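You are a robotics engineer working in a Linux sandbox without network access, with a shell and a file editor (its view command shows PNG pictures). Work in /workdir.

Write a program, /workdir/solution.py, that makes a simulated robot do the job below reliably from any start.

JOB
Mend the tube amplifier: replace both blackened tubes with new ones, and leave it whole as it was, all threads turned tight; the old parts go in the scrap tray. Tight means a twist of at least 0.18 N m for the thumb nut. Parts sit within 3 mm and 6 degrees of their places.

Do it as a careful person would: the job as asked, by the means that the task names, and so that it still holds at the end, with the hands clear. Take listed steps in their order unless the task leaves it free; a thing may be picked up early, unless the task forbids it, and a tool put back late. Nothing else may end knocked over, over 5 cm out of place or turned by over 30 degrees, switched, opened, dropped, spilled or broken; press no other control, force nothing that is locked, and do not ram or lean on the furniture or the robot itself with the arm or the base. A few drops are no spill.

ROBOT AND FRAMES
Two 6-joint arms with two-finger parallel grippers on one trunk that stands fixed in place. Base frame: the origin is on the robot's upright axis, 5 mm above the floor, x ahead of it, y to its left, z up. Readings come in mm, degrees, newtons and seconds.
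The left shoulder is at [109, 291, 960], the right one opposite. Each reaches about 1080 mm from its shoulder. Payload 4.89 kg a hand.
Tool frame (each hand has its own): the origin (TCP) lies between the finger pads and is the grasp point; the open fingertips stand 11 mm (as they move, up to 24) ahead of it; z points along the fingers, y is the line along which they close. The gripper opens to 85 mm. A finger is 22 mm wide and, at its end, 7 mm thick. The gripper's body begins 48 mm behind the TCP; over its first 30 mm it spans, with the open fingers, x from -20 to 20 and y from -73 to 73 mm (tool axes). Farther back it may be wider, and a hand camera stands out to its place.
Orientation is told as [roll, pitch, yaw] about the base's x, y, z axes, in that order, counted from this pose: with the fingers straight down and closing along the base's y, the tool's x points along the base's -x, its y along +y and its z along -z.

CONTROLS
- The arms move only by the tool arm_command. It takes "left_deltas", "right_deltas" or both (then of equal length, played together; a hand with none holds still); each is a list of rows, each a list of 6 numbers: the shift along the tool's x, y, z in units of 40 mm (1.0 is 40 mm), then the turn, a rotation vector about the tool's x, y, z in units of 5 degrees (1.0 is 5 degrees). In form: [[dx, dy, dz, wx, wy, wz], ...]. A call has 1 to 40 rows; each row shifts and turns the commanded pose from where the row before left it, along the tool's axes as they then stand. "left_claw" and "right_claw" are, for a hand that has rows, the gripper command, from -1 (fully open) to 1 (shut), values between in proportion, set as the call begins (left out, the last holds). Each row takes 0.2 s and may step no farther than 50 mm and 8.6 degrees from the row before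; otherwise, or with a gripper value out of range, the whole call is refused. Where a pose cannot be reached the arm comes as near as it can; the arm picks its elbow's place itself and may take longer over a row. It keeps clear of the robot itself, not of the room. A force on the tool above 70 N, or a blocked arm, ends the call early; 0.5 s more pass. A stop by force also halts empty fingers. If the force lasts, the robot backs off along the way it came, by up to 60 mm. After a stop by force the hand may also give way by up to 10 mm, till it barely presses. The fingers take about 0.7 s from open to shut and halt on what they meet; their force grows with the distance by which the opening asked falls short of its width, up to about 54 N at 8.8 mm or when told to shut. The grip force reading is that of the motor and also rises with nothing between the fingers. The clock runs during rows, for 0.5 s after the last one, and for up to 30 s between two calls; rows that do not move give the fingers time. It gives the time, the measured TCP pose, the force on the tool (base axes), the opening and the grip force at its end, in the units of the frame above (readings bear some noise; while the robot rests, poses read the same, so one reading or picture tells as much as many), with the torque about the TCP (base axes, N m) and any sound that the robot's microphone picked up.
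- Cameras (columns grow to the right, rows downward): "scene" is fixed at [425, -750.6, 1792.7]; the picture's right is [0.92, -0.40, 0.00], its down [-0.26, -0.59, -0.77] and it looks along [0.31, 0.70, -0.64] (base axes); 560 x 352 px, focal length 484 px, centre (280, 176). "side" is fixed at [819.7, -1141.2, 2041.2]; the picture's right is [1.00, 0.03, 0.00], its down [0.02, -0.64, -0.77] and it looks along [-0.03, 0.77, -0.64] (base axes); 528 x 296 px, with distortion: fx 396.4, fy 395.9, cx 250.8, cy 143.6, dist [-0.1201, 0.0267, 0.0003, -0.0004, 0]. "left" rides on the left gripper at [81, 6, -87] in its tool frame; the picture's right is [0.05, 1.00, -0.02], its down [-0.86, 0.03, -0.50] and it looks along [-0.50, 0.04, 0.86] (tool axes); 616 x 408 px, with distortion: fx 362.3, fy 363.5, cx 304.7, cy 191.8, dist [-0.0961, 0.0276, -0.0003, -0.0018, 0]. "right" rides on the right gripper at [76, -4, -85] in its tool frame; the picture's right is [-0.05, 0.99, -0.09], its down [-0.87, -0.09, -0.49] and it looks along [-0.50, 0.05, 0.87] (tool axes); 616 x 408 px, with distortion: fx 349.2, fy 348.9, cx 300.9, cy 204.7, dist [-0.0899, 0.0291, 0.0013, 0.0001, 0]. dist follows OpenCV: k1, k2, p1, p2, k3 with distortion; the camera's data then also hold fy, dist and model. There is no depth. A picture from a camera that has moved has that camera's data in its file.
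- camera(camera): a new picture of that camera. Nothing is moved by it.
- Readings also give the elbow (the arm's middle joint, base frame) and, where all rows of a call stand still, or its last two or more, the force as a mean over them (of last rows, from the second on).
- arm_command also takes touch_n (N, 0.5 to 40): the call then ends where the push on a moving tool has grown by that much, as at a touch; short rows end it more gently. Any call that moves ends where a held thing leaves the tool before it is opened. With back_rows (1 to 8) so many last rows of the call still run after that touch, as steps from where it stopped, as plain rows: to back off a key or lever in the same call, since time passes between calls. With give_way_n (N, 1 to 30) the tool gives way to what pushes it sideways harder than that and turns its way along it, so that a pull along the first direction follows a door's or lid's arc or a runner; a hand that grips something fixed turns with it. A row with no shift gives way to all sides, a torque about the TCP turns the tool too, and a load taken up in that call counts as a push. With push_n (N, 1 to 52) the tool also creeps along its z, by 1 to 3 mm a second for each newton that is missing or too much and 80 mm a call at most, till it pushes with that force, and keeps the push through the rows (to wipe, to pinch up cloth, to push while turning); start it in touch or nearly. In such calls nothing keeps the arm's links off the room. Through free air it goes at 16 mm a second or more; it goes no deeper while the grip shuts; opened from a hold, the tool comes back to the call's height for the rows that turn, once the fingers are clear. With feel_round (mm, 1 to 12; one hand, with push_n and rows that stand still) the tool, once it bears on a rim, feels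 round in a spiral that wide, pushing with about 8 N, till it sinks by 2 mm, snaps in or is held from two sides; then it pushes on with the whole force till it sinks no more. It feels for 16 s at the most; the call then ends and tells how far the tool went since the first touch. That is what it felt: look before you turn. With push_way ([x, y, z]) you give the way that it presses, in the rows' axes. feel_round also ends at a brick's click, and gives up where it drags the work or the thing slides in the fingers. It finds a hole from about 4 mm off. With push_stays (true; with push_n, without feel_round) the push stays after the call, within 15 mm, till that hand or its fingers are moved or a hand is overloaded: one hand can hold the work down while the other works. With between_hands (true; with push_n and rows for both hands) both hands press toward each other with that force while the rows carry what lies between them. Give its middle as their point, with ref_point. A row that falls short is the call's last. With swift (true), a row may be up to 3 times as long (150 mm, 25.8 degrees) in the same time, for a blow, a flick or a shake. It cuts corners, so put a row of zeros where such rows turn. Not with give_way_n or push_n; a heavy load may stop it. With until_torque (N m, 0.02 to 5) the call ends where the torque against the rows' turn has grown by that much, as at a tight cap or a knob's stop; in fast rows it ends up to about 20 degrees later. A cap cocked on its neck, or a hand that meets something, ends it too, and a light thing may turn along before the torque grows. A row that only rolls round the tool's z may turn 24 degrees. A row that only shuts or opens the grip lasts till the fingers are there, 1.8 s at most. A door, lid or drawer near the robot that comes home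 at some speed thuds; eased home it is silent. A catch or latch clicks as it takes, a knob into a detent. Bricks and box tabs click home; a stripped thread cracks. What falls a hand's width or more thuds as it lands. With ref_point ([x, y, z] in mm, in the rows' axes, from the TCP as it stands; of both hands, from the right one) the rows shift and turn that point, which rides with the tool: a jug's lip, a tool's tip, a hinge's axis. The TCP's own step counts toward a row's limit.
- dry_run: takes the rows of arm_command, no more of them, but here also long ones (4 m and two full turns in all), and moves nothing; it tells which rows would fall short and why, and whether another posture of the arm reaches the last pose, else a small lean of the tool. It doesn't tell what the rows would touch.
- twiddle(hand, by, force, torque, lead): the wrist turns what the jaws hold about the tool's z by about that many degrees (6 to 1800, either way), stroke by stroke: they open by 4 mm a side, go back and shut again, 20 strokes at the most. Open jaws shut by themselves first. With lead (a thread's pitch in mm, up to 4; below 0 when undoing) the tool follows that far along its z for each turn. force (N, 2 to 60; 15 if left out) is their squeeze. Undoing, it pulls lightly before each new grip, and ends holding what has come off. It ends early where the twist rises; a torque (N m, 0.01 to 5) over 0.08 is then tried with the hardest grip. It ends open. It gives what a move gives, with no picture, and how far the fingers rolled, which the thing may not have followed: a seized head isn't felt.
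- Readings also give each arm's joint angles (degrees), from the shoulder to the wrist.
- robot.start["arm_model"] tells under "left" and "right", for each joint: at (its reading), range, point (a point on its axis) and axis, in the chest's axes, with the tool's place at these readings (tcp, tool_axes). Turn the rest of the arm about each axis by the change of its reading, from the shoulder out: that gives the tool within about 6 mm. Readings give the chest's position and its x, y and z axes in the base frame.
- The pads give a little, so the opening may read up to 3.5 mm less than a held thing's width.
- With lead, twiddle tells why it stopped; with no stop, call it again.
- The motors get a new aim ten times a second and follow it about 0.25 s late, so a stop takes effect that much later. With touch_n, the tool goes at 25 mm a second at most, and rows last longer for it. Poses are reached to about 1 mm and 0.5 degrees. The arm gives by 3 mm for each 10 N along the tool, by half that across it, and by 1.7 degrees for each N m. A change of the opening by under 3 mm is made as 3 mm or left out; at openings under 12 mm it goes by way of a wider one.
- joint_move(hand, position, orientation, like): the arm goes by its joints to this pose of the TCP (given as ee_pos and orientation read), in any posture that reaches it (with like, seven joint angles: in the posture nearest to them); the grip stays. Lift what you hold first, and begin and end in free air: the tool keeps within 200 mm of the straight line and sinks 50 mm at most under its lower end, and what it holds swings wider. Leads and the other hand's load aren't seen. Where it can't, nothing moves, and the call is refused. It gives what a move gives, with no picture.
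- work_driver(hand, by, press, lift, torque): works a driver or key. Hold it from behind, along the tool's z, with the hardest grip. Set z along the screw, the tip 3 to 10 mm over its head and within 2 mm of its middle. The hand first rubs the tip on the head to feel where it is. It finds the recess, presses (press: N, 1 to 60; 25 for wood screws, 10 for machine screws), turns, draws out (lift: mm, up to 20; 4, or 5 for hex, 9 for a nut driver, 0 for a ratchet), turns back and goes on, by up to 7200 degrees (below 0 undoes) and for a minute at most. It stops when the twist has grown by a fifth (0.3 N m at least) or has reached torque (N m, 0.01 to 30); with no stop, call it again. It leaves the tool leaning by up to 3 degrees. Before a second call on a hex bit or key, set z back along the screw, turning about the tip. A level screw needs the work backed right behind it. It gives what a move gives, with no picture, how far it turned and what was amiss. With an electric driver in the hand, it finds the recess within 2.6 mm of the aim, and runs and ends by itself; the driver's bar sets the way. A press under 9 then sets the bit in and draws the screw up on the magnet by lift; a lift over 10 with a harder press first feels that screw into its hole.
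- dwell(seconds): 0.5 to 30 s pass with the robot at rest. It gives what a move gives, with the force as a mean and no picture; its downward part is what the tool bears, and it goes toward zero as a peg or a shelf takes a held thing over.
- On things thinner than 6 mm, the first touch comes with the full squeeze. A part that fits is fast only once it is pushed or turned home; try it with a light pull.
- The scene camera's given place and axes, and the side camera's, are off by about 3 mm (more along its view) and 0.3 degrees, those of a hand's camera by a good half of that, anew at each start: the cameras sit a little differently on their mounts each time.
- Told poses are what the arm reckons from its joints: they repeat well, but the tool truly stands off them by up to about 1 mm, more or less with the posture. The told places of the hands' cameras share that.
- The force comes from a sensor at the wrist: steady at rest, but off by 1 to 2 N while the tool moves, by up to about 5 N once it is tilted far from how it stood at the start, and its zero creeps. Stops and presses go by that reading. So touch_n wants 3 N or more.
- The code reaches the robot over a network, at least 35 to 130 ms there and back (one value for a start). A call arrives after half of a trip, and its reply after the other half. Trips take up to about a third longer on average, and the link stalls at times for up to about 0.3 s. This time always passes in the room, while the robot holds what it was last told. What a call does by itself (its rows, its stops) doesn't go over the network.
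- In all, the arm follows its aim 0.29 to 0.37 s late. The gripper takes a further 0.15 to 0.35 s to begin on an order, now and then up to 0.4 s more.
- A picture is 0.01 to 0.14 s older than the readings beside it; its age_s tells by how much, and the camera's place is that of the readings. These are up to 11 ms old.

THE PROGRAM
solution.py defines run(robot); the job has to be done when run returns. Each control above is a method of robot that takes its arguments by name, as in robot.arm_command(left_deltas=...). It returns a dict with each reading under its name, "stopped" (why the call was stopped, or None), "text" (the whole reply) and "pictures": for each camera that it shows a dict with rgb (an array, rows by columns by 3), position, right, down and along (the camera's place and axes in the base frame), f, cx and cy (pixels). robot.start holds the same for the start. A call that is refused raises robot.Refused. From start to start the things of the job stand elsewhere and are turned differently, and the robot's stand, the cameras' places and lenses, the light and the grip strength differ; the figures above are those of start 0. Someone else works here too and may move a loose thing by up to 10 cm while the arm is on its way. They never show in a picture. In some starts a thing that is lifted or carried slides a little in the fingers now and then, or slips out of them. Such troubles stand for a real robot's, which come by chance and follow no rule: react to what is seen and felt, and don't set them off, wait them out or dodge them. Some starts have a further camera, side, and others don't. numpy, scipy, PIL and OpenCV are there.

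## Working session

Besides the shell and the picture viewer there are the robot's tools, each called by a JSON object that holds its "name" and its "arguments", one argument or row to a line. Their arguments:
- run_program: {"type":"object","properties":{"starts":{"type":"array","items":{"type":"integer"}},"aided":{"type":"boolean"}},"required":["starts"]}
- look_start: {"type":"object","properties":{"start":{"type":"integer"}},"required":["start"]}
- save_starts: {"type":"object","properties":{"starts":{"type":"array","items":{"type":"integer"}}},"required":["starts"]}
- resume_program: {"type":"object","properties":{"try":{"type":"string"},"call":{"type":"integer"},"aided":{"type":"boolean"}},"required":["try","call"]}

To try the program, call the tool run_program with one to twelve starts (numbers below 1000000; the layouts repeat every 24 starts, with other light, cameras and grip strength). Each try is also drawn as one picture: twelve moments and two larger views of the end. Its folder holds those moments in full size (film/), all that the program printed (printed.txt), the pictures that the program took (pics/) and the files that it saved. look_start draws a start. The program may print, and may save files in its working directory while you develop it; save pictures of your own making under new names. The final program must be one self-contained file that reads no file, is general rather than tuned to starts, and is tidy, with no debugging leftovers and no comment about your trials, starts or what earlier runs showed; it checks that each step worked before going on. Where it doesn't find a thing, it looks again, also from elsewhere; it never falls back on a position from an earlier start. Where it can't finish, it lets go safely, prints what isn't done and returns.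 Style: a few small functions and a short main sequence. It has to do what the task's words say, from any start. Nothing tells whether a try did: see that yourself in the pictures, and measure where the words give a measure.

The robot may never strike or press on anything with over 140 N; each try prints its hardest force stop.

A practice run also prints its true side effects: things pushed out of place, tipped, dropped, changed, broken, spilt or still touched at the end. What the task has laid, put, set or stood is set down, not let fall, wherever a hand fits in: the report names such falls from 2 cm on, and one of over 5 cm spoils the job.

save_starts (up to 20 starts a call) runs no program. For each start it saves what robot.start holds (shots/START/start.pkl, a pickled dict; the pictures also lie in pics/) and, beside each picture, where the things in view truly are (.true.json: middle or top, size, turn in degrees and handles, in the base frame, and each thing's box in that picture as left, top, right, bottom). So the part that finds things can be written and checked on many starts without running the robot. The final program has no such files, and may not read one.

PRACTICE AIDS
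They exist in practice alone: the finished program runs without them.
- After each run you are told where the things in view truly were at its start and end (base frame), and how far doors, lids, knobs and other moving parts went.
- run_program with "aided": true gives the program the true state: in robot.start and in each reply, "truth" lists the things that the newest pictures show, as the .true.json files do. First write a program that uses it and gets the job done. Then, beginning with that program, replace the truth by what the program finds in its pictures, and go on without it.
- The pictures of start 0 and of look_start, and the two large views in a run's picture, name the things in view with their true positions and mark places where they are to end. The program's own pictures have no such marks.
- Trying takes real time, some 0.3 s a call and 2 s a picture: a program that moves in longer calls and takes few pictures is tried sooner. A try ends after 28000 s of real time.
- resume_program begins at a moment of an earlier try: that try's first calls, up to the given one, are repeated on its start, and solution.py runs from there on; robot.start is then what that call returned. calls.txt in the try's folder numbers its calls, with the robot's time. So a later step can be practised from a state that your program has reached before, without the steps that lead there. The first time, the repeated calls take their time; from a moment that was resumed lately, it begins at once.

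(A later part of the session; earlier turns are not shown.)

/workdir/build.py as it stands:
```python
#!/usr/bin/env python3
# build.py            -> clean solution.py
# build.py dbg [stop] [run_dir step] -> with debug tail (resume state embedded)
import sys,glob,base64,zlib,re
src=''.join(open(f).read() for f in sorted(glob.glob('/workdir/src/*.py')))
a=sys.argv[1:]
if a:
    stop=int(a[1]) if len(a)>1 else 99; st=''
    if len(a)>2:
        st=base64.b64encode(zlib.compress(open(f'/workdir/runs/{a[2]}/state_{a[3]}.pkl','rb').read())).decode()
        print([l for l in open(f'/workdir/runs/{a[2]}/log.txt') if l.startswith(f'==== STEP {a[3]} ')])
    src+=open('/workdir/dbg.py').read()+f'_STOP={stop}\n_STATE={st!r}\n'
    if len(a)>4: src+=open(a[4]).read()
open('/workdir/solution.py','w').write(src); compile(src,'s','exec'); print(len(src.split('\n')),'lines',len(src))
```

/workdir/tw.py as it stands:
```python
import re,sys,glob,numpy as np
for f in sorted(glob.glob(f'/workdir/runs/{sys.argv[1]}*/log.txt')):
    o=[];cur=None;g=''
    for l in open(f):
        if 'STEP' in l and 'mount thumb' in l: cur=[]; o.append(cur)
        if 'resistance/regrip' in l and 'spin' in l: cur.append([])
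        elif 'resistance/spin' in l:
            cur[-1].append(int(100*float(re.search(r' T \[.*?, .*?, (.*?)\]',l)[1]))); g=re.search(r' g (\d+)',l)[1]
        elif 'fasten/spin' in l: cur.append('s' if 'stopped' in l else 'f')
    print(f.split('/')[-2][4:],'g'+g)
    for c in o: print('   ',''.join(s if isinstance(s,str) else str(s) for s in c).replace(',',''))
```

{"name": "run_program", "arguments": {
  "starts": [169,173,174,182,181,160,183,184,185,186,187,188],
  "aided": true
}}

```text
start 169: the program ran to its end; ended at 1520 s after 833 calls; force stops 0; side effects: none; picture: runs/057_start169/film.png
truly, at the start (base frame, mm): tube cage middle [771.0, 392.0, 846.0], turned -102.0 degrees; red-based tube middle [891.0, 345.0, 761.0], turned -103.0 degrees; red-based tube middle [883.0, 6.0, 753.0], turned -74.0 degrees; thumb nut middle [784.0, 449.0, 905.0], turned -57.0 degrees; thumb nut middle [758.0, 335.0, 905.0], turned -27.0 degrees; blackened tube middle [776.0, 417.0, 839.0], turned -102.0 degrees; blackened tube middle [765.0, 367.0, 839.0], turned -102.0 degrees; scrap tray top [713.0, 212.0, 750.0], turned -103.0 degrees
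truly, at the end (base frame, mm): tube retainer middle [769.0, 392.0, 887.0], turned -103.0 degrees; tube cage middle [770.0, 390.0, 846.0], turned -103.0 degrees; red-based tube middle [764.0, 366.0, 839.0], turned -102.0 degrees; red-based tube middle [775.0, 416.0, 839.0], turned 84.0 degrees; thumb nut middle [783.0, 448.0, 903.0], turned 107.0 degrees; thumb nut middle [756.0, 334.0, 903.0], turned 148.0 degrees; blackened tube middle [705.0, 185.0, 765.0], turned 86.0 degrees; blackened tube middle [716.0, 235.0, 765.0], turned -96.0 degrees; scrap tray top [712.0, 213.0, 750.0], turned -103.0 degrees
[127 285s] Trying anew, as stopped in row 5 (left hand): the held thing left the tool; the commanded pose is now the measured one
[667 1256s] AUDIT [-32, -30, -45, -40, 49, 44, 46, 48, 48]
[829 1512s] AUDIT [-35, -35, -28, -26, 42, 44, 47, 49, 44]
[832 1517s] done to step 13

start 173: the program ran to its end; ended at 1254 s after 741 calls; force stops 0; side effects: none; picture: runs/057_start173/film.png
truly, at the start (base frame, mm): tube cage middle [759.0, 245.0, 854.0], turned -89.0 degrees; red-based tube middle [813.0, 127.0, 766.0], turned -157.0 degrees; red-based tube middle [797.0, -65.0, 757.0], turned -177.0 degrees; thumb nut middle [757.0, 306.0, 916.0], turned -143.0 degrees; thumb nut middle [760.0, 184.0, 915.0], turned -22.0 degrees; blackened tube middle [758.0, 272.0, 847.0], turned -89.0 degrees; blackened tube middle [759.0, 218.0, 847.0], turned -89.0 degrees; scrap tray top [692.0, 67.0, 754.0], turned -94.0 degrees; amplifier chassis middle [752.0, 284.0, 834.0], turned -89.0 degrees
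truly, at the end (base frame, mm): tube cage middle [760.0, 244.0, 854.0], turned -88.0 degrees; red-based tube middle [760.0, 219.0, 847.0], turned -62.0 degrees; red-based tube middle [759.0, 272.0, 847.0], turned 84.0 degrees; thumb nut middle [758.0, 306.0, 914.0], turned -130.0 degrees; thumb nut middle [760.0, 184.0, 914.0], turned 113.0 degrees; blackened tube middle [697.0, 88.0, 770.0], turned -90.0 degrees; blackened tube middle [693.0, 49.0, 769.0], turned 75.0 degrees; scrap tray top [692.0, 67.0, 754.0], turned -94.0 degrees
[532 985s] AUDIT [-72, -53, -57, -39, 59, 62, 60, 12, 12]
[737 1248s] AUDIT [-27, -21, -30, -28, 48, 48, 55, 57, 43]
[740 1252s] done to step 13

start 174: the program ran to its end; ended at 1294 s after 643 calls; force stops 0; side effects: none; picture: runs/057_start174/film.png
truly, at the start (base frame, mm): tube cage middle [706.0, 427.0, 851.0], turned -79.0 degrees; red-based tube middle [864.0, 294.0, 762.0], turned -4.0 degrees; red-based tube middle [831.0, 120.0, 760.0], turned -94.0 degrees; thumb nut middle [695.0, 486.0, 910.0], turned 131.0 degrees; thumb nut middle [717.0, 368.0, 911.0], turned 47.0 degrees; blackened tube middle [701.0, 452.0, 844.0], turned -79.0 degrees; blackened tube middle [711.0, 401.0, 844.0], turned -79.0 degrees; scrap tray top [674.0, 207.0, 753.0], turned 52.0 degrees
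truly, at the end (base frame, mm): tube retainer middle [707.0, 428.0, 893.0], turned -80.0 degrees; tube cage middle [708.0, 427.0, 851.0], turned -79.0 degrees; red-based tube middle [702.0, 453.0, 844.0], turned 80.0 degrees; red-based tube middle [712.0, 402.0, 844.0], turned -86.0 degrees; thumb nut middle [696.0, 486.0, 910.0], turned 1.0 degrees; thumb nut middle [718.0, 369.0, 910.0], turned -39.0 degrees; blackened tube middle [660.0, 190.0, 768.0], turned 61.0 degrees; blackened tube middle [690.0, 225.0, 768.0], turned -127.0 degrees; scrap tray top [675.0, 208.0, 753.0], turned 52.0 degrees; amplifier chassis middle [694.0, 464.0, 832.0], turned -79.0 degrees
[373 818s] Trying anew, as the fingers meet something on their way to the cage
[519 1087s] AUDIT [-42, -35, -34, -35, 22, 56, 63, 53, 68]
[639 1287s] AUDIT [-54, -43, -34, -33, 52, 64, 63, 63, 84]
[642 1292s] done to step 13

start 182: the program ran to its end; ended at 938 s after 415 calls; force stops 0; side effects: none; picture: runs/057_start182/film.png
truly, at the start (base frame, mm): tube cage middle [828.0, 338.0, 860.0], turned -105.0 degrees; red-based tube middle [1100.0, 327.0, 762.0], turned 178.0 degrees; red-based tube middle [866.0, 69.0, 771.0], turned 22.0 degrees; thumb nut middle [844.0, 397.0, 920.0], turned -28.0 degrees; thumb nut middle [812.0, 279.0, 920.0], turned -144.0 degrees; blackened tube middle [835.0, 363.0, 852.0], turned -105.0 degrees; blackened tube middle [821.0, 312.0, 852.0], turned -105.0 degrees; scrap tray top [743.0, 180.0, 759.0], turned -104.0 degrees
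truly, at the end (base frame, mm): tube retainer middle [853.0, 578.0, 760.0], turned 165.0 degrees; tube cage middle [889.0, 793.0, 800.0], turned 165.0 degrees; red-based tube middle [1108.0, 326.0, 762.0], turned 178.0 degrees; red-based tube middle [836.0, 363.0, 852.0], turned 45.0 degrees; thumb nut middle [837.0, 649.0, 762.0], turned -54.0 degrees; thumb nut middle [908.0, 631.0, 762.0], turned -163.0 degrees; blackened tube middle [754.0, 213.0, 775.0], turned -101.0 degrees; blackened tube middle [739.0, 157.0, 775.0], turned 67.0 degrees; scrap tray top [744.0, 180.0, 759.0], turned -104.0 degrees; amplifier leaflet middle [1265.0, 409.0, 879.0], turned -86.0 degrees; amplifier chassis middle [834.0, 377.0, 839.0], turned -105.0 degrees; repair board middle [822.0, 391.0, 758.0], turned -96.0 degrees; scrap tray middle [744.0, 180.0, 770.0], turned -104.0 degrees
[245 540s] Trying anew, as there is no clear way for the left hand
[316 692s] Trying anew, as the fingers have missed the new tube
[325 715s] Trying anew, as neither hand can get at the new tube
[334 735s] Trying anew, as neither hand can get at the new tube
[343 757s] Trying anew, as neither hand can get at the new tube
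[352 781s] Trying anew, as neither hand can get at the new tube
[361 805s] Trying anew, as neither hand can get at the new tube
[370 826s] Trying anew, as neither hand can get at the new tube
[379 848s] Trying anew, as neither hand can get at the new tube
[388 870s] Trying anew, as neither hand can get at the new tube
[397 890s] Trying anew, as neither hand can get at the new tube
[406 914s] Trying anew, as neither hand can get at the new tube
[415 938s] Trying anew, as neither hand can get at the new tube
[415 938s] FAILED Traceback (most recent call last):
  File "solution.py", line 1782, in run
    work(bench, action, part)
    ~~~~^^^^^^^^^^^^^^^^^^^^^
  File "solution.py", line 1688, in work
    raise Trouble("the %s cannot be brought to its place" % part.name)
<run_path>.Trouble: the new tube cannot be brought to its place

start 181: the program ran to its end; ended at 1430 s after 725 calls; force stops 0; side effects: none; picture: runs/057_start181/film.png
truly, at the start (base frame, mm): tube cage middle [887.0, 158.0, 840.0], turned -93.0 degrees; red-based tube middle [833.0, 33.0, 756.0], turned -165.0 degrees; red-based tube middle [950.0, -64.0, 756.0], turned 119.0 degrees; thumb nut middle [890.0, 215.0, 896.0], turned 72.0 degrees; thumb nut middle [884.0, 100.0, 896.0], turned -93.0 degrees; blackened tube middle [888.0, 183.0, 832.0], turned -93.0 degrees; blackened tube middle [886.0, 133.0, 832.0], turned -93.0 degrees; scrap tray top [796.0, -72.0, 745.0], turned -170.0 degrees
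truly, at the end (base frame, mm): tube retainer middle [888.0, 159.0, 880.0], turned -93.0 degrees; tube cage middle [889.0, 160.0, 840.0], turned -93.0 degrees; red-based tube middle [889.0, 184.0, 832.0], turned -155.0 degrees; red-based tube middle [887.0, 134.0, 832.0], turned -79.0 degrees; thumb nut middle [891.0, 216.0, 896.0], turned 161.0 degrees; thumb nut middle [885.0, 101.0, 896.0], turned 19.0 degrees; blackened tube middle [775.0, -73.0, 760.0], turned -145.0 degrees; blackened tube middle [814.0, -74.0, 760.0], turned 5.0 degrees; scrap tray top [796.0, -71.0, 745.0], turned -170.0 degrees
[561 1178s] AUDIT [-18, -25, -26, -22, 35, 40, 33, 40, 40]
[721 1422s] AUDIT [-20, -32, -30, -28, 46, 41, 43, 43, 49]
[724 1426s] done to step 13

start 160: the program ran to its end; ended at 1238 s after 609 calls; force stops 0; side effects: none; picture: runs/057_start160/film.png
truly, at the start (base frame, mm): tube cage middle [848.0, 155.0, 864.0], turned -93.0 degrees; red-based tube middle [875.0, 1.0, 774.0], turned 143.0 degrees; red-based tube middle [878.0, -95.0, 774.0], turned -115.0 degrees; thumb nut middle [851.0, 216.0, 924.0], turned -93.0 degrees; thumb nut middle [844.0, 93.0, 924.0], turned -93.0 degrees; blackened tube middle [849.0, 181.0, 856.0], turned -93.0 degrees; blackened tube middle [846.0, 128.0, 856.0], turned -93.0 degrees; scrap tray top [722.0, -39.0, 762.0], turned 51.0 degrees
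truly, at the end (base frame, mm): tube cage middle [848.0, 154.0, 864.0], turned -93.0 degrees; red-based tube middle [849.0, 181.0, 856.0], turned 99.0 degrees; red-based tube middle [846.0, 128.0, 856.0], turned -65.0 degrees; thumb nut middle [851.0, 216.0, 924.0], turned -109.0 degrees; thumb nut middle [844.0, 93.0, 924.0], turned -115.0 degrees; blackened tube middle [739.0, -16.0, 778.0], turned 55.0 degrees; blackened tube middle [707.0, -62.0, 778.0], turned -120.0 degrees; scrap tray top [723.0, -40.0, 762.0], turned 51.0 degrees; teal band t-shirt middle [680.0, -430.0, 781.0], its own corners (two of the hem, then the upper outer ends) [[601.0, -419.0, 751.0], [674.0, -425.0, 751.0], [709.0, -537.0, 751.0], [641.0, -344.0, 751.0]], the middle of its top edge [757.0, -469.0, 755.0], 20% lying open
[502 1070s] AUDIT [-49, -45, -32, -31, 43, 48, 55, 59, 73]
[605 1230s] AUDIT [-51, -49, -41, -38, 50, 51, 56, 24, 30]
[608 1234s] done to step 13

start 183: the program ran to its end; ended at 1492 s after 821 calls; force stops 0; side effects: none; picture: runs/057_start183/film.png
truly, at the start (base frame, mm): tube cage middle [888.0, 360.0, 859.0], turned -115.0 degrees; red-based tube middle [977.0, 254.0, 769.0], turned 163.0 degrees; red-based tube middle [921.0, 64.0, 769.0], turned 108.0 degrees; thumb nut middle [914.0, 416.0, 920.0], turned -174.0 degrees; thumb nut middle [861.0, 304.0, 919.0], turned -115.0 degrees; blackened tube middle [899.0, 384.0, 851.0], turned -115.0 degrees; blackened tube middle [876.0, 336.0, 851.0], turned -115.0 degrees; scrap tray top [765.0, 36.0, 755.0], turned 43.0 degrees
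truly, at the end (base frame, mm): tube cage middle [888.0, 359.0, 859.0], turned -116.0 degrees; red-based tube middle [899.0, 383.0, 851.0], turned -134.0 degrees; red-based tube middle [877.0, 334.0, 851.0], turned -126.0 degrees; thumb nut middle [914.0, 415.0, 919.0], turned -146.0 degrees; thumb nut middle [862.0, 303.0, 919.0], turned 154.0 degrees; blackened tube middle [767.0, 27.0, 770.0], turned -51.0 degrees; blackened tube middle [790.0, 5.0, 768.0], turned -31.0 degrees; scrap tray top [766.0, 31.0, 754.0], turned 43.0 degrees
[383 831s] Trying anew, as the retainer bar is not seen in the fingers
[667 1262s] AUDIT [-91, -85, -91, -30, 22, 45, 57, 68, 52]
[817 1484s] AUDIT [-72, -65, -57, -53, 83, 91, 76, 78, 81]
[820 1488s] done to step 13

start 184: the program ran to its end; ended at 1389 s after 685 calls; force stops 0; side effects: none; picture: runs/057_start184/film.png
truly, at the start (base frame, mm): tube cage middle [848.0, 155.0, 864.0], turned -93.0 degrees; red-based tube middle [875.0, 1.0, 774.0], turned 143.0 degrees; red-based tube middle [878.0, -95.0, 774.0], turned -117.0 degrees; thumb nut middle [851.0, 216.0, 924.0], turned -93.0 degrees; thumb nut middle [844.0, 93.0, 924.0], turned -93.0 degrees; blackened tube middle [849.0, 181.0, 856.0], turned -93.0 degrees; blackened tube middle [846.0, 128.0, 856.0], turned -93.0 degrees; scrap tray top [722.0, -39.0, 762.0], turned 51.0 degrees
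truly, at the end (base frame, mm): tube cage middle [847.0, 154.0, 864.0], turned -93.0 degrees; red-based tube middle [849.0, 182.0, 856.0], turned -116.0 degrees; red-based tube middle [845.0, 128.0, 856.0], turned -63.0 degrees; thumb nut middle [851.0, 216.0, 924.0], turned -176.0 degrees; thumb nut middle [843.0, 93.0, 924.0], turned -106.0 degrees; blackened tube middle [738.0, -20.0, 778.0], turned 60.0 degrees; blackened tube middle [707.0, -61.0, 778.0], turned -120.0 degrees; scrap tray top [723.0, -39.0, 762.0], turned 51.0 degrees; teal band t-shirt middle [680.0, -430.0, 781.0], its own corners (two of the hem, then the upper outer ends) [[601.0, -419.0, 751.0], [674.0, -425.0, 751.0], [709.0, -537.0, 751.0], [641.0, -344.0, 751.0]], the middle of its top edge [757.0, -469.0, 755.0], 20% lying open
[536 1151s] AUDIT [-91, -85, -82, -60, 30, 30, 33, 32, 44]
[681 1380s] AUDIT [-31, -23, -28, -28, 43, 34, 41, 32, 45]
[684 1385s] done to step 13

start 185: the simulator could not run this start; take another

start 186: the program ran to its end; ended at 1230 s after 610 calls; force stops 0; side effects: none; picture: runs/057_start186/film.png
truly, at the start (base frame, mm): tube cage middle [814.0, 118.0, 856.0], turned -110.0 degrees; red-based tube middle [939.0, -68.0, 763.0], turned -105.0 degrees; red-based tube middle [831.0, -191.0, 763.0], turned -71.0 degrees; thumb nut middle [833.0, 172.0, 912.0], turned -110.0 degrees; thumb nut middle [795.0, 63.0, 913.0], turned 144.0 degrees; blackened tube middle [822.0, 141.0, 849.0], turned -110.0 degrees; blackened tube middle [806.0, 94.0, 849.0], turned -110.0 degrees; scrap tray top [723.0, -29.0, 761.0], turned 83.0 degrees; amplifier chassis middle [821.0, 155.0, 837.0], turned -110.0 degrees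; teal band t-shirt middle [673.0, -439.0, 781.0], its own corners (two of the hem, then the upper outer ends) [[595.0, -426.0, 750.0], [667.0, -433.0, 750.0], [700.0, -545.0, 750.0], [636.0, -352.0, 750.0]], the middle of its top edge [750.0, -478.0, 754.0], 20% lying open; scrap tray middle [723.0, -29.0, 771.0], turned 83.0 degrees; repair board middle [817.0, 176.0, 760.0], turned -102.0 degrees
truly, at the end (base frame, mm): tube cage middle [814.0, 119.0, 856.0], turned -111.0 degrees; red-based tube middle [823.0, 142.0, 849.0], turned -143.0 degrees; red-based tube middle [806.0, 95.0, 849.0], turned -110.0 degrees; thumb nut middle [834.0, 173.0, 912.0], turned -63.0 degrees; thumb nut middle [795.0, 64.0, 912.0], turned -152.0 degrees; blackened tube middle [740.0, -28.0, 776.0], turned 136.0 degrees; blackened tube middle [704.0, -25.0, 775.0], turned -20.0 degrees; scrap tray top [724.0, -29.0, 761.0], turned 83.0 degrees; teal band t-shirt middle [673.0, -439.0, 781.0], its own corners (two of the hem, then the upper outer ends) [[595.0, -426.0, 750.0], [667.0, -433.0, 750.0], [700.0, -545.0, 750.0], [636.0, -352.0, 750.0]], the middle of its top edge [750.0, -478.0, 754.0], 20% lying open
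[514 1071s] AUDIT [-55, -45, -39, -41, 5, 2, 9, 12, 17]
[606 1222s] AUDIT [-56, -54, -41, -32, 54, 49, 59, 66, 64]
[609 1226s] done to step 13

start 187: the program ran to its end; ended at 1454 s after 770 calls; force stops 0; side effects: none; picture: runs/057_start187/film.png
truly, at the start (base frame, mm): tube cage middle [739.0, 363.0, 842.0], turned -63.0 degrees; red-based tube middle [921.0, 260.0, 752.0], turned 96.0 degrees; red-based tube middle [846.0, 8.0, 748.0], turned -99.0 degrees; thumb nut middle [712.0, 415.0, 900.0], turned -63.0 degrees; thumb nut middle [766.0, 310.0, 901.0], turned 152.0 degrees; blackened tube middle [727.0, 385.0, 835.0], turned -63.0 degrees; blackened tube middle [750.0, 340.0, 835.0], turned -63.0 degrees; scrap tray top [733.0, 154.0, 746.0], turned 25.0 degrees; amplifier chassis middle [716.0, 394.0, 823.0], turned -63.0 degrees; repair board middle [715.0, 403.0, 744.0], turned -75.0 degrees
truly, at the end (base frame, mm): tube cage middle [738.0, 361.0, 842.0], turned -65.0 degrees; red-based tube middle [726.0, 384.0, 835.0], turned 71.0 degrees; red-based tube middle [749.0, 338.0, 835.0], turned -93.0 degrees; thumb nut middle [712.0, 414.0, 900.0], turned 67.0 degrees; thumb nut middle [763.0, 308.0, 900.0], turned -138.0 degrees; blackened tube middle [763.0, 165.0, 760.0], turned -163.0 degrees; blackened tube middle [710.0, 142.0, 760.0], turned -145.0 degrees; scrap tray top [735.0, 154.0, 746.0], turned 25.0 degrees; amplifier chassis middle [716.0, 393.0, 823.0], turned -64.0 degrees
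[614 1192s] AUDIT [-27, -26, -26, -28, 42, 34, 40, 42, 32]
[631 1221s] Trying anew, as stopped in row 4 (left hand): the held thing left the tool; the commanded pose is now the measured one
[766 1447s] AUDIT [-49, -52, -40, 2, 11, 15, 4, 8, 10]
[769 1452s] done to step 13

start 188: the program ran to its end; ended at 1365 s after 685 calls; force stops 0; side effects: none; picture: runs/057_start188/film.png
truly, at the start (base frame, mm): tube cage middle [849.0, 163.0, 846.0], turned -104.0 degrees; red-based tube middle [925.0, -43.0, 758.0], turned -48.0 degrees; red-based tube middle [825.0, -145.0, 757.0], turned -140.0 degrees; thumb nut middle [863.0, 219.0, 902.0], turned -104.0 degrees; thumb nut middle [835.0, 107.0, 902.0], turned -104.0 degrees; blackened tube middle [855.0, 188.0, 838.0], turned -104.0 degrees; blackened tube middle [843.0, 139.0, 838.0], turned -104.0 degrees; scrap tray top [736.0, 4.0, 751.0], turned 70.0 degrees; amplifier chassis middle [852.0, 201.0, 826.0], turned -104.0 degrees; scrap tray middle [736.0, 4.0, 762.0], turned 70.0 degrees; repair board middle [825.0, 191.0, 749.0], turned -100.0 degrees
truly, at the end (base frame, mm): tube cage middle [847.0, 163.0, 846.0], turned -104.0 degrees; red-based tube middle [841.0, 139.0, 838.0], turned -95.0 degrees; red-based tube middle [854.0, 188.0, 838.0], turned -109.0 degrees; thumb nut middle [862.0, 220.0, 902.0], turned -151.0 degrees; thumb nut middle [833.0, 107.0, 902.0], turned -124.0 degrees; blackened tube middle [751.0, -1.0, 765.0], turned -119.0 degrees; blackened tube middle [708.0, 13.0, 765.0], turned 166.0 degrees; scrap tray top [736.0, 5.0, 751.0], turned 70.0 degrees; teal band t-shirt middle [699.0, -427.0, 770.0], its own corners (two of the hem,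 then the upper outer ends) [[620.0, -418.0, 740.0], [693.0, -422.0, 739.0], [730.0, -533.0, 739.0], [659.0, -342.0, 739.0]], the middle of its top edge [777.0, -465.0, 743.0], 20% lying open
[544 1140s] AUDIT [-68, -34, -34, -35, 35, 42, 53, 44, 46]
[681 1357s] AUDIT [-38, -44, -33, -32, 46, 41, 45, 53, 55]
[684 1361s] done to step 13
```

```bash
cd /workdir; python3 tw.py 057 | sed -E 's/^ +.*(.{230})$/   ..\1/'; for s in 186 187 184 183 173; do echo $s; grep "audit/spin" runs/057_start$s/log.txt | sed -E 's/^([0-9]+) .* T \[.*, .*, (.*)\] w ([0-9.]+) g ([0-9]+).*/\2(\3)/' | tr '\n' ' '; echo; done
```

```text
start160 g46
    fffs[0 0 0 2 0]fs[34 42 46][-41 -37 -24][32 42 47 53 59]
    ffffs[1 1 0 3 1]s[2 0 1 0 0]s[20 28 37 50 49][-41 -37 -30][39 46 55 57 38]
start169 g39
   ..[3 3 3 2 2]s[2 3 2 3 9]s[19 18 39 41 43][-34 -11 -8 -14 -6][20 27 36 43 42][7 13 9 17 17][19 19 23 23 20][23 12 28 15 33][35 34 34][-28 -25 -17 -19 -23][19 46 28 30 20][28 37 37 28 32][112 32 30 52 54][-52 -80 -89][37 40 47 54 60]
    ffffffs[1 1 2 1 0]s[1 1 2 2 0]s[6 4 6 7 11]s[109 104 98][-68 -6 -10 -10 -7][10 8 13 11 15][9 17 8 24 12][21 21 30 28 31][34 37 20 45][-52 -24 -21 -24][31 42 40 46 33]
start173 g43
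    ffffs[-3 -1 -1 -3 -2]s[-3 -3 -2 -1 -2]s[-1 1 -2 -2 0]s[11 28 39 35 46][-12 -13 -10 -9 -4][17 28 39 46 52][62 51 40][-51 -28 -10 -11 -8][22 39 40 40 28][28 53 62 70][-47 -38 -40][57 59 60 64 62]
   ..8 48][-41 -28 -23 -15 -14][15 22 38 35 51][55 54 59][-9 1 -9 -5 -3][8 45 8 39 2][65 59 19 27 9][23 15 6 9 16][19 16 23 19 28][15 17 30 32 40][78 36 33 43][-30 -23 -21 -20 -17][32 31 39 22 44][40 35 40][-32 -25 -32][36 42 50 39 40]
start174 g36
    fffffs[3 3 4 5 4]s[3 2 4 3 4]s[3 4 3 4 6]s[20 31 44 47 56][-39 -25 -25][39 43 48 62 63]
    fffffs[4 3 4 3 4]s[3 4 3 4 3]s[4 4 3 4 3]s[37 49 57][-12 -43 -41 -32][47 54 57 69 68]
start181 g39
    fffffs[1 0 1 1 4]s[8 14 18 24 35][34 40 50][-27 -8 -7 -6 -5][25 31 34 17 13][14 15 17 19 14][15 22 23 22 20][24 26 28 26 23][27 27 36 39 32][34 36 41][3 -23 -34 -30 -28][35 38 36 37 41]
    ffffffs[6 7 9 12 12]s[53 18 19 20 25][19 26 22 25 35][28 35 28 36 41][-7 -26 -25 -19 -22][31 25 36 39 36][35 38 40][-36 -27 -22 -20 -23][34 34 35 40 37][44 46 48][-3 -28 -28 -28][40 44 44 42 44]
start182 g
start183 g45
   ..[1 -2 0 0 3]s[20 38 34 56][-30 -32 -13 -7 -4][13 20 26 33 20][56 37 27 17 25][17 22 25 28 25][88 87 35][-18 -18 -7 -17 -21][97 97 65 49 45][83 81 31 37][-48 -13 -12 -23 -17][26 27 28 40 43][53 41 45][-37 0 -33 -35][44 50 59 48 66]
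    ffffs[2 0 6 1 3]s[2 1 2 1 2]s[1 1 2 1 1]s[2 1 3 2 2]s[1 0 2 3 5]s[42 7 7 11 8]s[36 37 77][-64 -56 -43][65 62 84 75 95]
start184 g48
    fffs[3 2 1 3 1]s[3 2 2 3 3]s[3 3 2 3 4]s[4 8 13 14 26][17 22 37 42 48][-33 -25 -2 -13 -4][17 22 33 39 45][16 21 24 25 28][28 34 36 33 41][-85 -83 -78][15 20 35 40 42]
    ffffs[3 2 2 3 4]s[3 3 2 2 3]s[37 5 46 9 28][22 26 22 28 33][55 34 40][-28 -21 -21 -22 -20][35 30 32 38 36][36 34 32 48][-4 -12 -28 -26 -25][42 35 28 28 37]
start186 g36
    fffs[-1 -3 -2 -1 -2]s[-3 -1 -3 -1 -2]s[0 -1 -1 0 -2]s[-1 -1 -2 -1 -3]s[10 16 21 28 6][39 43 53][-39 -31 -34][38 44 50 54 5]
    ffffs[-1 -2 0 -1 -2]s[17 30 40 43 49][-50 -43 -32][37 44 50 63 72]
start187 g34
   ..]s[2 2 3 3 3]s[2 3 2 2 3]s[5 7 11 24 6]s[35 46 50][-40 -32 -20 -17 -13][19 33 32 48 55][2 1 15 9 18]s[97 97 71][-1 -19 -4 -3 -2][87 77 28 19 18][17 21 42 6 27][84 78 18 21 28][31 27 21 37 20][35 37 39][-28 -30 -24][25 34 38 40 41]
    fffffs[2 1 2 3 1]s[2 2 2 3 2]s[1 1 1 1 1]s[1 1 2 2 1]s[38 35 31 44][-44 -39 -32][36 49 61 52 63]
start188 g44
    ffffs[0 2 2 2 2]f[1 2 2 2 3]s[1 2 2 2 1]s[9 5 14 16 13][13 15 24 19 25][22 22 28 27 27][26 31 28 28 44][40 44 49][-35 -31 -33][38 38 41 48 49]
    ffffs[1 1 1 1 2]f[1 1 2 3 4]s[9 11 15 12 19][15 19 20 27 25][31 32 33 34 17][13 -2 10 37 41][43 47 44][-36 -33 -31][46 40 48 48 49]
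186
-0.55(23.5) -0.45(23.5) -0.39(23.5) -0.41(23.5) 0.05(23.5) 0.02(23.5) 0.09(23.5) 0.12(23.5) 0.17(23.5) -0.56(23.5) -0.54(23.5) -0.41(23.5) -0.32(23.5) 0.54(23.2) 0.49(23.2) 0.59(23.2) 0.66(23.5) 0.64(23.5) 
187
-0.27(25.2) -0.26(25.2) -0.26(25.2) -0.29(25.2) 0.42(25.2) 0.34(25.2) 0.4(25.2) 0.42(25.2) 0.32(25.2) -0.49(24.1) -0.52(24.1) -0.4(24.1) 0.02(24.1) 0.11(24.1) 0.15(24.1) 0.04(24.1) 0.08(24.1) 0.1(24.1) 
184
-0.91(25.7) -0.85(25.7) -0.82(25.7) -0.6(25.7) 0.3(24.8) 0.3(24.8) 0.33(24.8) 0.32(24.8) 0.44(24.8) -0.31(25.2) -0.23(25.2) -0.28(25.2) -0.29(25.2) 0.43(24.8) 0.34(24.8) 0.41(24.8) 0.32(24.8) 0.45(24.8) 
183
-0.91(25.3) -0.85(25.6) -0.91(25.9) -0.3(26.2) 0.22(25.3) 0.45(25.0) 0.58(25.0) 0.68(25.0) 0.52(25.0) -0.72(25.3) -0.65(25.3) -0.58(25.3) -0.53(25.3) 0.83(25.0) 0.91(25.3) 0.76(25.3) 0.78(25.3) 0.81(25.6) 
173
-0.72(24.8) -0.53(24.8) -0.58(24.8) -0.39(24.8) 0.59(24.4) 0.62(24.8) 0.6(24.8) 0.12(24.8) 0.12(24.8) -0.27(25.7) -0.21(25.1) -0.3(24.8) -0.29(24.8) 0.48(24.8) 0.48(24.8) 0.55(24.8) 0.58(24.8) 0.43(24.8) 
```

```bash
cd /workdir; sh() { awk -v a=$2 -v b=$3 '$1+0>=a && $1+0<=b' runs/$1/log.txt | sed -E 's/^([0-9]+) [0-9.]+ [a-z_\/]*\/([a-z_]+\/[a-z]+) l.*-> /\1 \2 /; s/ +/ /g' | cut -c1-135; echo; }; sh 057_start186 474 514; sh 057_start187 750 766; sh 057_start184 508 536
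```

```text
474 fasten/spin [795.2 63.3 930.8] [ -0.3 -0.1 102.8] F [ 0.5 -1.5 0.4] T [0.2, 0.0, -0.11] w 23.5 g 14.8 stopped in row 6 (left hand):
475 regrip/grip [795.1 63.3 930.8] [ -0.2 -0.1 103.1] F [ 0.1 -1.1 0.2] T [0.18, -0.02, -0.02] w 33.6 g 0.0 
476 regrip/spin [795.1 63.2 930.8] [-0.1 -0.3 57.9] F [ 0.2 -0.5 -0.5] T [0.08, -0.02, -0.02] w 33.6 g 0.0 
477 grip/grip [795.1 63.3 930.9] [-0.1 -0.3 57.8] F [ 0.2 0. -0.1] T [0.12, 0.4, -0.04] w 23.5 g 35.4 
478 resistance/spin [795. 63.3 930.9] [-0.1 -0.3 53.3] F [ 0. -1.2 1.2] T [0.25, 0.2, 0.1] w 23.5 g 35.8 
479 resistance/spin [795. 63.3 930.9] [-0.1 -0.4 48.3] F [ 1.5 -1.5 -0.1] T [0.2, 0.14, 0.16] w 23.5 g 35.1 
480 resistance/spin [795. 63.3 930.8] [ 0. -0.4 43.5] F [ 0.3 -0.8 -0.1] T [0.13, -0.01, 0.21] w 23.5 g 35.3 
481 resistance/spin [795. 63.3 930.8] [ 0. -0.4 38.5] F [ 0.5 -1.2 0.4] T [0.18, 0.05, 0.29] w 23.2 g 34.8 
482 resistance/spin [795. 63.3 930.8] [ 0. -0.4 33.1] F [ 1.7 -1.7 -0.4] T [0.19, -0.12, 0.06] w 23.2 g 34.9 
483 regrip/grip [795. 63.3 930.8] [ 0. -0.4 33.1] F [ 0.1 -1. -0.1] T [0.17, -0.03, -0.02] w 33.1 g 0.0 
484 regrip/spin [795. 63.3 930.8] [ 0. -0.4 33.1] F [ 0.5 -0.9 0. ] T [0.14, 0.02, -0.02] w 33.1 g 0.1 
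485 grip/grip [794.9 63.3 930.9] [ 0. -0.4 33.1] F [ 2.3 -2.3 0.3] T [0.31, -0.01, -0.03] w 23.2 g 35.9 
486 resistance/spin [795. 63.4 930.8] [ 0. -0.5 28.7] F [ 0.6 -1.6 -0.5] T [0.27, -0.1, 0.39] w 23.2 g 36.6 
487 resistance/spin [795. 63.4 930.8] [ 0. -0.5 23.8] F [-0.1 -1.4 0.5] T [0.07, -0.09, 0.43] w 23.2 g 36.4 
488 resistance/spin [795. 63.4 930.8] [ 0. -0.5 19. ] F [ 0.7 -0.9 0.5] T [0.25, 0.06, 0.53] w 23.2 g 36.7 
489 regrip/grip [795. 63.4 930.8] [ 0.1 -0.5 18.1] F [ 0.6 -1.2 0.4] T [0.2, 0.05, -0.03] w 33.1 g 0.0 
490 regrip/spin [795.1 63.3 931. ] [-0.1 -0.4 64.2] F [ 0.5 -0.9 -0.2] T [0.14, 0.03, -0.02] w 33.1 g 0.1 
491 grip/grip [795.1 63.3 931. ] [-0.1 -0.4 63.7] F [-0.4 -0.3 0.6] T [0.16, -0.16, 0.05] w 23.2 g 36.7 
492 resistance/spin [795.1 63.3 931. ] [-0.2 -0.4 68.1] F [-0.2 -0.8 1.1] T [0.31, 0.06, -0.39] w 23.2 g 36.3 
493 resistance/spin [795.1 63.3 930.9] [-0.2 -0.3 73.4] F [-1.1 -0.7 1.4] T [0.04, -0.04, -0.31] w 23.2 g 36.8 
494 resistance/spin [795.1 63.3 930.9] [-0.2 -0.3 78.4] F [-1.5 -1.1 0.6] T [0.08, -0.27, -0.34] w 23.2 g 36.3 
495 regrip/grip [795.1 63.3 931. ] [-0.2 -0.3 79. ] F [-0.5 -1. 0.1] T [0.15, -0.13, -0.03] w 33.1 g 0.0 
496 regrip/spin [795. 63.2 930.8] [ 0. -0.4 33.1] F [ 0.1 -1.4 1.2] T [0.19, 0.0, -0.05] w 33.1 g 0.2 
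497 grip/grip [795. 63.3 930.9] [ 0. -0.4 33.1] F [ 1.4 -1.4 0.4] T [0.47, 0.0, -0.1] w 23.2 g 36.7 
498 resistance/spin [795. 63.3 930.9] [ 0. -0.4 29. ] F [-0.4 -0.7 0.8] T [0.17, 0.01, 0.38] w 23.2 g 36.8 
499 resistance/spin [795. 63.3 930.9] [ 0.1 -0.4 24.1] F [-0.7 -0.9 1.3] T [-0.05, 0.02, 0.44] w 23.2 g 37.0 
500 resistance/spin [794.9 63.3 930.9] [ 0.1 -0.5 19.4] F [-0.2 -1.7 -0.6] T [0.05, -0.01, 0.5] w 23.2 g 37.0 
501 resistance/spin [794.9 63.4 930.9] [ 0.1 -0.5 14.3] F [ 0.6 -1.9 0.1] T [0.2, 0.06, 0.54] w 23.2 g 37.0 
502 resistance/spin [794.9 63.4 930.9] [ 0.2 -0.5 8.7] F [ 1.5 -2.4 0.9] T [0.04, 0.2, 0.05] w 23.5 g 36.6 
503 regrip/grip [794.9 63.4 930.9] [ 0.2 -0.5 8. ] F [ 0.1 -1.3 0.8] T [0.18, -0.02, -0.04] w 33.1 g 0.1 
504 regrip/spin [794.9 63.3 930.9] [ 0.2 -0.5 14.1] F [-0.4 -1.8 0.1] T [0.27, -0.1, -0.04] w 33.1 g 0.1 
505 grip/grip [794.9 63.3 930.9] [ 0.2 -0.5 14. ] F [-0.2 -1.4 0.6] T [0.25, 0.01, -0.07] w 23.5 g 37.3 
506 audit/spin [794.9 63.3 930.9] [ 0.2 -0.5 17.1] F [ 0.6 -0.8 0.4] T [0.1, -0.26, -0.55] w 23.5 g 36.8 
507 audit/spin [794.9 63.3 930.9] [ 0.1 -0.5 21.2] F [-0.2 -0.7 0.3] T [0.22, 0.17, -0.45] w 23.5 g 36.0 
508 audit/spin [794.9 63.3 930.9] [ 0.1 -0.5 25.3] F [-0.1 -1.8 1.4] T [0.37, 0.3, -0.39] w 23.5 g 36.6 
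509 audit/spin [794.9 63.3 930.9] [ 0.1 -0.5 29.1] F [ 2.5 -1.7 0.2] T [0.15, -0.16, -0.41] w 23.5 g 37.1 
510 audit/spin [794.9 63.3 930.8] [ 0.1 -0.5 22.1] F [ 0.1 -1.5 -0.4] T [0.17, -0.16, 0.05] w 23.5 g 36.8 
511 audit/spin [794.9 63.3 930.8] [ 0.1 -0.5 18.3] F [ 0.2 -1.4 0.8] T [0.25, -0.08, 0.02] w 23.5 g 37.2 
512 audit/spin [794.9 63.4 930.8] [ 0.1 -0.5 14.2] F [-1.1 -1. 0.3] T [0.22, 0.06, 0.09] w 23.5 g 36.6 
513 audit/spin [794.9 63.5 930.4] [ 0.1 -0.5 10.3] F [ 1.3 -0.9 0.3] T [0.07, -0.08, 0.12] w 23.5 g 36.9 
514 audit/spin [794.9 63.5 930.4] [ 0.2 -0.5 6.6] F [-0.7 -1.1 0.4] T [0.28, 0.03, 0.17] w 23.5 g 36.7 

750 resistance/spin [711.5 413.7 917.1] [ 0. 0. 69.6] F [ 2.6 1. -0.3] T [0.13, -0.1, 0.36] w 23.5 g 33.8 
751 resistance/spin [711.5 413.7 917.1] [ 0. 0. 64.8] F [2.5 1.1 0.5] T [0.04, 0.34, 0.49] w 23.5 g 33.4 
752 resistance/spin [711.5 413.7 917.1] [ 0.1 0. 60. ] F [0.9 1.2 0.6] T [0.07, 0.51, 0.61] w 23.5 g 33.2 
753 resistance/spin [711.5 413.7 917. ] [ 0.1 -0.1 55.2] F [1.5 0.1 0.5] T [-0.2, -0.2, 0.52] w 24.1 g 33.5 
754 resistance/spin [711.5 413.7 917. ] [ 0.1 -0.1 50.3] F [ 2.2 0. -0.4] T [0.35, 0.4, 0.63] w 24.1 g 34.6 
755 regrip/grip [711.5 413.6 917. ] [ 0.2 -0.1 49. ] F [0.3 1.4 0.1] T [-0.2, 0.05, 0.0] w 33.6 g 0.0 
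756 regrip/spin [711.5 413.7 916.9] [ 0.2 -0.1 55.3] F [0.2 1.3 0.3] T [-0.19, 0.02, 0.0] w 33.6 g 0.0 
757 grip/grip [711.5 413.6 917. ] [ 0.2 -0.2 55.2] F [ 2.9 1.3 -0.2] T [0.0, 0.19, -0.05] w 24.1 g 33.0 
758 audit/spin [711.5 413.7 917. ] [ 0.2 -0.2 58.3] F [-3.4 0.7 2.8] T [-0.23, 0.05, -0.49] w 24.1 g 32.8 
759 audit/spin [711.5 413.7 917. ] [ 0.1 -0.2 62.3] F [0.7 0.9 0.4] T [-0.11, -0.35, -0.52] w 24.1 g 33.3 
760 audit/spin [711.5 413.7 916.9] [ 0.1 -0.2 66.3] F [-1.2 1. 2.3] T [-0.09, 0.46, -0.4] w 24.1 g 33.2 
761 audit/spin [711.5 413.7 916.9] [ 0.2 -0.1 71.2] F [ 1.8 0.8 -0.2] T [-0.03, -0.24, 0.02] w 24.1 g 32.9 
762 audit/spin [711.5 413.7 916.9] [ 0.1 -0.1 63.6] F [0.5 2.3 2.7] T [-0.24, 0.38, 0.11] w 24.1 g 33.2 
763 audit/spin [711.5 413.7 916.9] [ 0.2 0. 59.4] F [-0.3 0.5 0.3] T [-0.15, -0.23, 0.15] w 24.1 g 33.5 
764 audit/spin [711.4 413.8 916.8] [ 0.1 0.1 55.2] F [-0.7 1.3 0.7] T [-0.19, 0.08, 0.04] w 24.1 g 32.6 
765 audit/spin [711.4 413.7 916.8] [ 0.1 0. 51.3] F [0.9 0.9 0.4] T [-0.17, 0.18, 0.08] w 24.1 g 33.3 
766 audit/spin [711.4 413.7 916.8] [ 0.1 0. 47.5] F [-0.6 1.1 0.7] T [-0.18, 0.01, 0.1] w 24.1 g 32.5 

508 resistance/spin [842.7 93.3 941.5] [-0.1 0.8 62. ] F [-0.8 -2.3 0.1] T [0.09, -0.01, 0.36] w 26.4 g 59.8 
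509 resistance/spin [842.7 93.3 941.5] [-0.2 0.6 57.3] F [-5.3 -0.6 1.5] T [0.07, 0.33, 0.33] w 26.4 g 59.3 
510 resistance/spin [842.8 93.3 941.5] [-0.2 0.7 52.2] F [-5.8 -0.4 0.9] T [0.0, -0.04, 0.41] w 26.4 g 59.5 
511 regrip/grip [842.8 93.3 941.5] [-0.2 0.7 52. ] F [ 0. -0.1 0.4] T [-0.01, 0.0, 0.0] w 34.9 g 0.1 
512 regrip/spin [843.4 94.1 941.3] [-0.7 0.7 51.4] F [-0.1 -0.6 0.5] T [0.05, -0.03, 0.0] w 34.9 g 0.1 
513 grip/grip [843.5 94.1 941.7] [-0.5 0.7 51.4] F [-4.6 2.6 1.3] T [-0.11, -0.43, -0.08] w 26.4 g 59.7 
514 resistance/spin [843.5 94.1 941.6] [-0.2 0.5 54.7] F [-2.9 2.7 0.2] T [0.04, -0.16, -0.85] w 26.4 g 60.4 
515 resistance/spin [843.5 94.2 941.6] [-0.1 0.5 59.8] F [-5.8 3.3 1.4] T [0.01, -0.09, -0.83] w 26.4 g 60.4 
516 resistance/spin [843.4 94.2 941.6] [-0.1 0.6 65. ] F [-0.3 0.3 1.9] T [0.14, 0.11, -0.78] w 26.4 g 60.7 
517 regrip/grip [844. 93.7 941.4] [-0.2 0.6 66.7] F [ 0.2 -0.3 0.1] T [0.02, 0.03, 0.01] w 34.9 g 0.0 
518 regrip/spin [844. 93.7 941.4] [-0.2 0.6 65. ] F [ 0.3 -0.2 -0.1] T [0.0, 0.05, 0.0] w 34.9 g 0.1 
519 grip/grip [843.1 94.1 941.8] [-0.2 0.6 64.9] F [-0.9 1.2 0.2] T [0.09, 0.55, -0.05] w 26.4 g 60.3 
520 resistance/spin [843.1 93.4 941.6] [ 0.1 0.7 60.2] F [-4.6 0.4 0.1] T [0.12, 0.07, 0.15] w 26.0 g 58.0 
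521 resistance/spin [843. 93.5 941.6] [-0.2 0.7 55.3] F [-1.4 -2.3 0. ] T [0.1, 0.11, 0.2] w 25.2 g 53.8 
522 resistance/spin [842.8 93.2 941.6] [-0.3 0.6 50.6] F [-1.3 -3.9 0.1] T [0.16, 0.03, 0.35] w 24.8 g 53.0 
523 resistance/spin [842.8 93.1 941.6] [-0.3 0.7 45.6] F [-3.6 -1.7 0.7] T [0.08, -0.08, 0.4] w 24.8 g 52.9 
524 resistance/spin [842.7 93.1 941.6] [-0.3 0.6 40.6] F [ 0.6 -3.6 -0.2] T [0.28, 0.14, 0.42] w 24.8 g 52.6 
525 regrip/grip [843.3 94.1 941.7] [-0.8 0.5 39.9] F [ 0. -0.5 0.1] T [0.05, 0.0, 0.0] w 34.3 g 0.0 
526 regrip/spin [843.8 93.6 941.6] [-0.7 0.5 45.7] F [ 0. -0.4 0.1] T [0.03, -0.01, 0.0] w 34.3 g 0.2 
527 grip/grip [843.3 94. 941.9] [-0.6 0.5 45.5] F [ 3.3 -1.3 -0.1] T [0.06, -0.1, -0.03] w 25.7 g 61.1 
528 audit/spin [843.3 94. 941.9] [-0.5 0.4 48. ] F [ 2. -0.7 0.4] T [0.15, -0.13, -0.91] w 25.7 g 60.0 
529 audit/spin [843.3 94. 941.8] [-0.4 0.4 52.2] F [-2.3 0.3 2.9] T [0.18, 0.25, -0.85] w 25.7 g 60.5 
530 audit/spin [843.2 94. 941.8] [-0.3 0.4 56.1] F [ 2.7 -1.1 0.4] T [0.21, 0.08, -0.82] w 25.7 g 60.5 
531 audit/spin [843.2 94. 941.8] [-0.3 0.3 60.4] F [ 2. -0.5 0.1] T [0.08, 0.5, -0.6] w 25.7 g 60.5 
532 audit/spin [843.3 94. 941.7] [-0.2 0.3 54.3] F [ 0.9 -0.7 0.2] T [0.03, 0.04, 0.3] w 24.8 g 57.3 
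533 audit/spin [843.3 94. 941.7] [-0.3 0.4 50.3] F [-0.1 -0.6 0.7] T [-0.01, -0.16, 0.3] w 24.8 g 56.6 
534 audit/spin [843.4 93.9 941.7] [-0.3 0.4 46.4] F [ 1.4 -1.1 -0.1] T [0.16, 0.32, 0.33] w 24.8 g 56.6 
535 audit/spin [843.4 93.9 941.6] [-0.3 0.4 42.3] F [-1.6 -0.4 1.9] T [-0.11, 0.09, 0.32] w 24.8 g 56.6 
536 audit/spin [843.4 93.9 941.6] [-0.3 0.3 38.4] F [ 1.9 -0.9 0.8] T [0.16, 0.12, 0.44] w 24.8 g 57.1 
```

```bash
cd /workdir && ./build.py && awk 'length>120' solution.py | wc -l && python3 -m pyflakes solution.py 2>&1 | head -5; cp -r src src_58
```

```text
1707 lines 82415
0
python3.13: No module named pyflakes
```

{"name": "run_program", "arguments": {
  "starts": [189,190]
}}

```text
start 189: the simulator could not run this start; take another

start 190: the program ran to its end; ended at 1554 s after 738 calls; force stops 0; side effects: none; picture: runs/058_start190/film.png
truly, at the start (base frame, mm): tube cage middle [814.0, 100.0, 848.0], turned -84.0 degrees; red-based tube middle [847.0, -33.0, 764.0], turned 73.0 degrees; red-based tube middle [871.0, -132.0, 764.0], turned 149.0 degrees; thumb nut middle [808.0, 158.0, 905.0], turned 79.0 degrees; thumb nut middle [819.0, 43.0, 906.0], turned -18.0 degrees; blackened tube middle [811.0, 125.0, 841.0], turned -84.0 degrees; scrap tray top [719.0, -93.0, 753.0], turned 100.0 degrees; scrap tray middle [719.0, -93.0, 764.0], turned 100.0 degrees
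truly, at the end (base frame, mm): tube cage middle [813.0, 100.0, 848.0], turned -84.0 degrees; red-based tube middle [812.0, 125.0, 841.0], turned 60.0 degrees; red-based tube middle [816.0, 75.0, 841.0], turned 36.0 degrees; thumb nut middle [808.0, 158.0, 904.0], turned -68.0 degrees; thumb nut middle [819.0, 42.0, 905.0], turned -23.0 degrees; blackened tube middle [716.0, -70.0, 768.0], turned 91.0 degrees; blackened tube middle [724.0, -116.0, 768.0], turned -73.0 degrees; scrap tray top [719.0, -93.0, 753.0], turned 100.0 degrees
Trying anew, as neither hand can get at the new tube
Trying anew, as neither hand can get at the new tube
Trying anew, as the fingers have missed the new tube
Trying anew, as the fingers have missed the new tube
The amplifier is mended.
```

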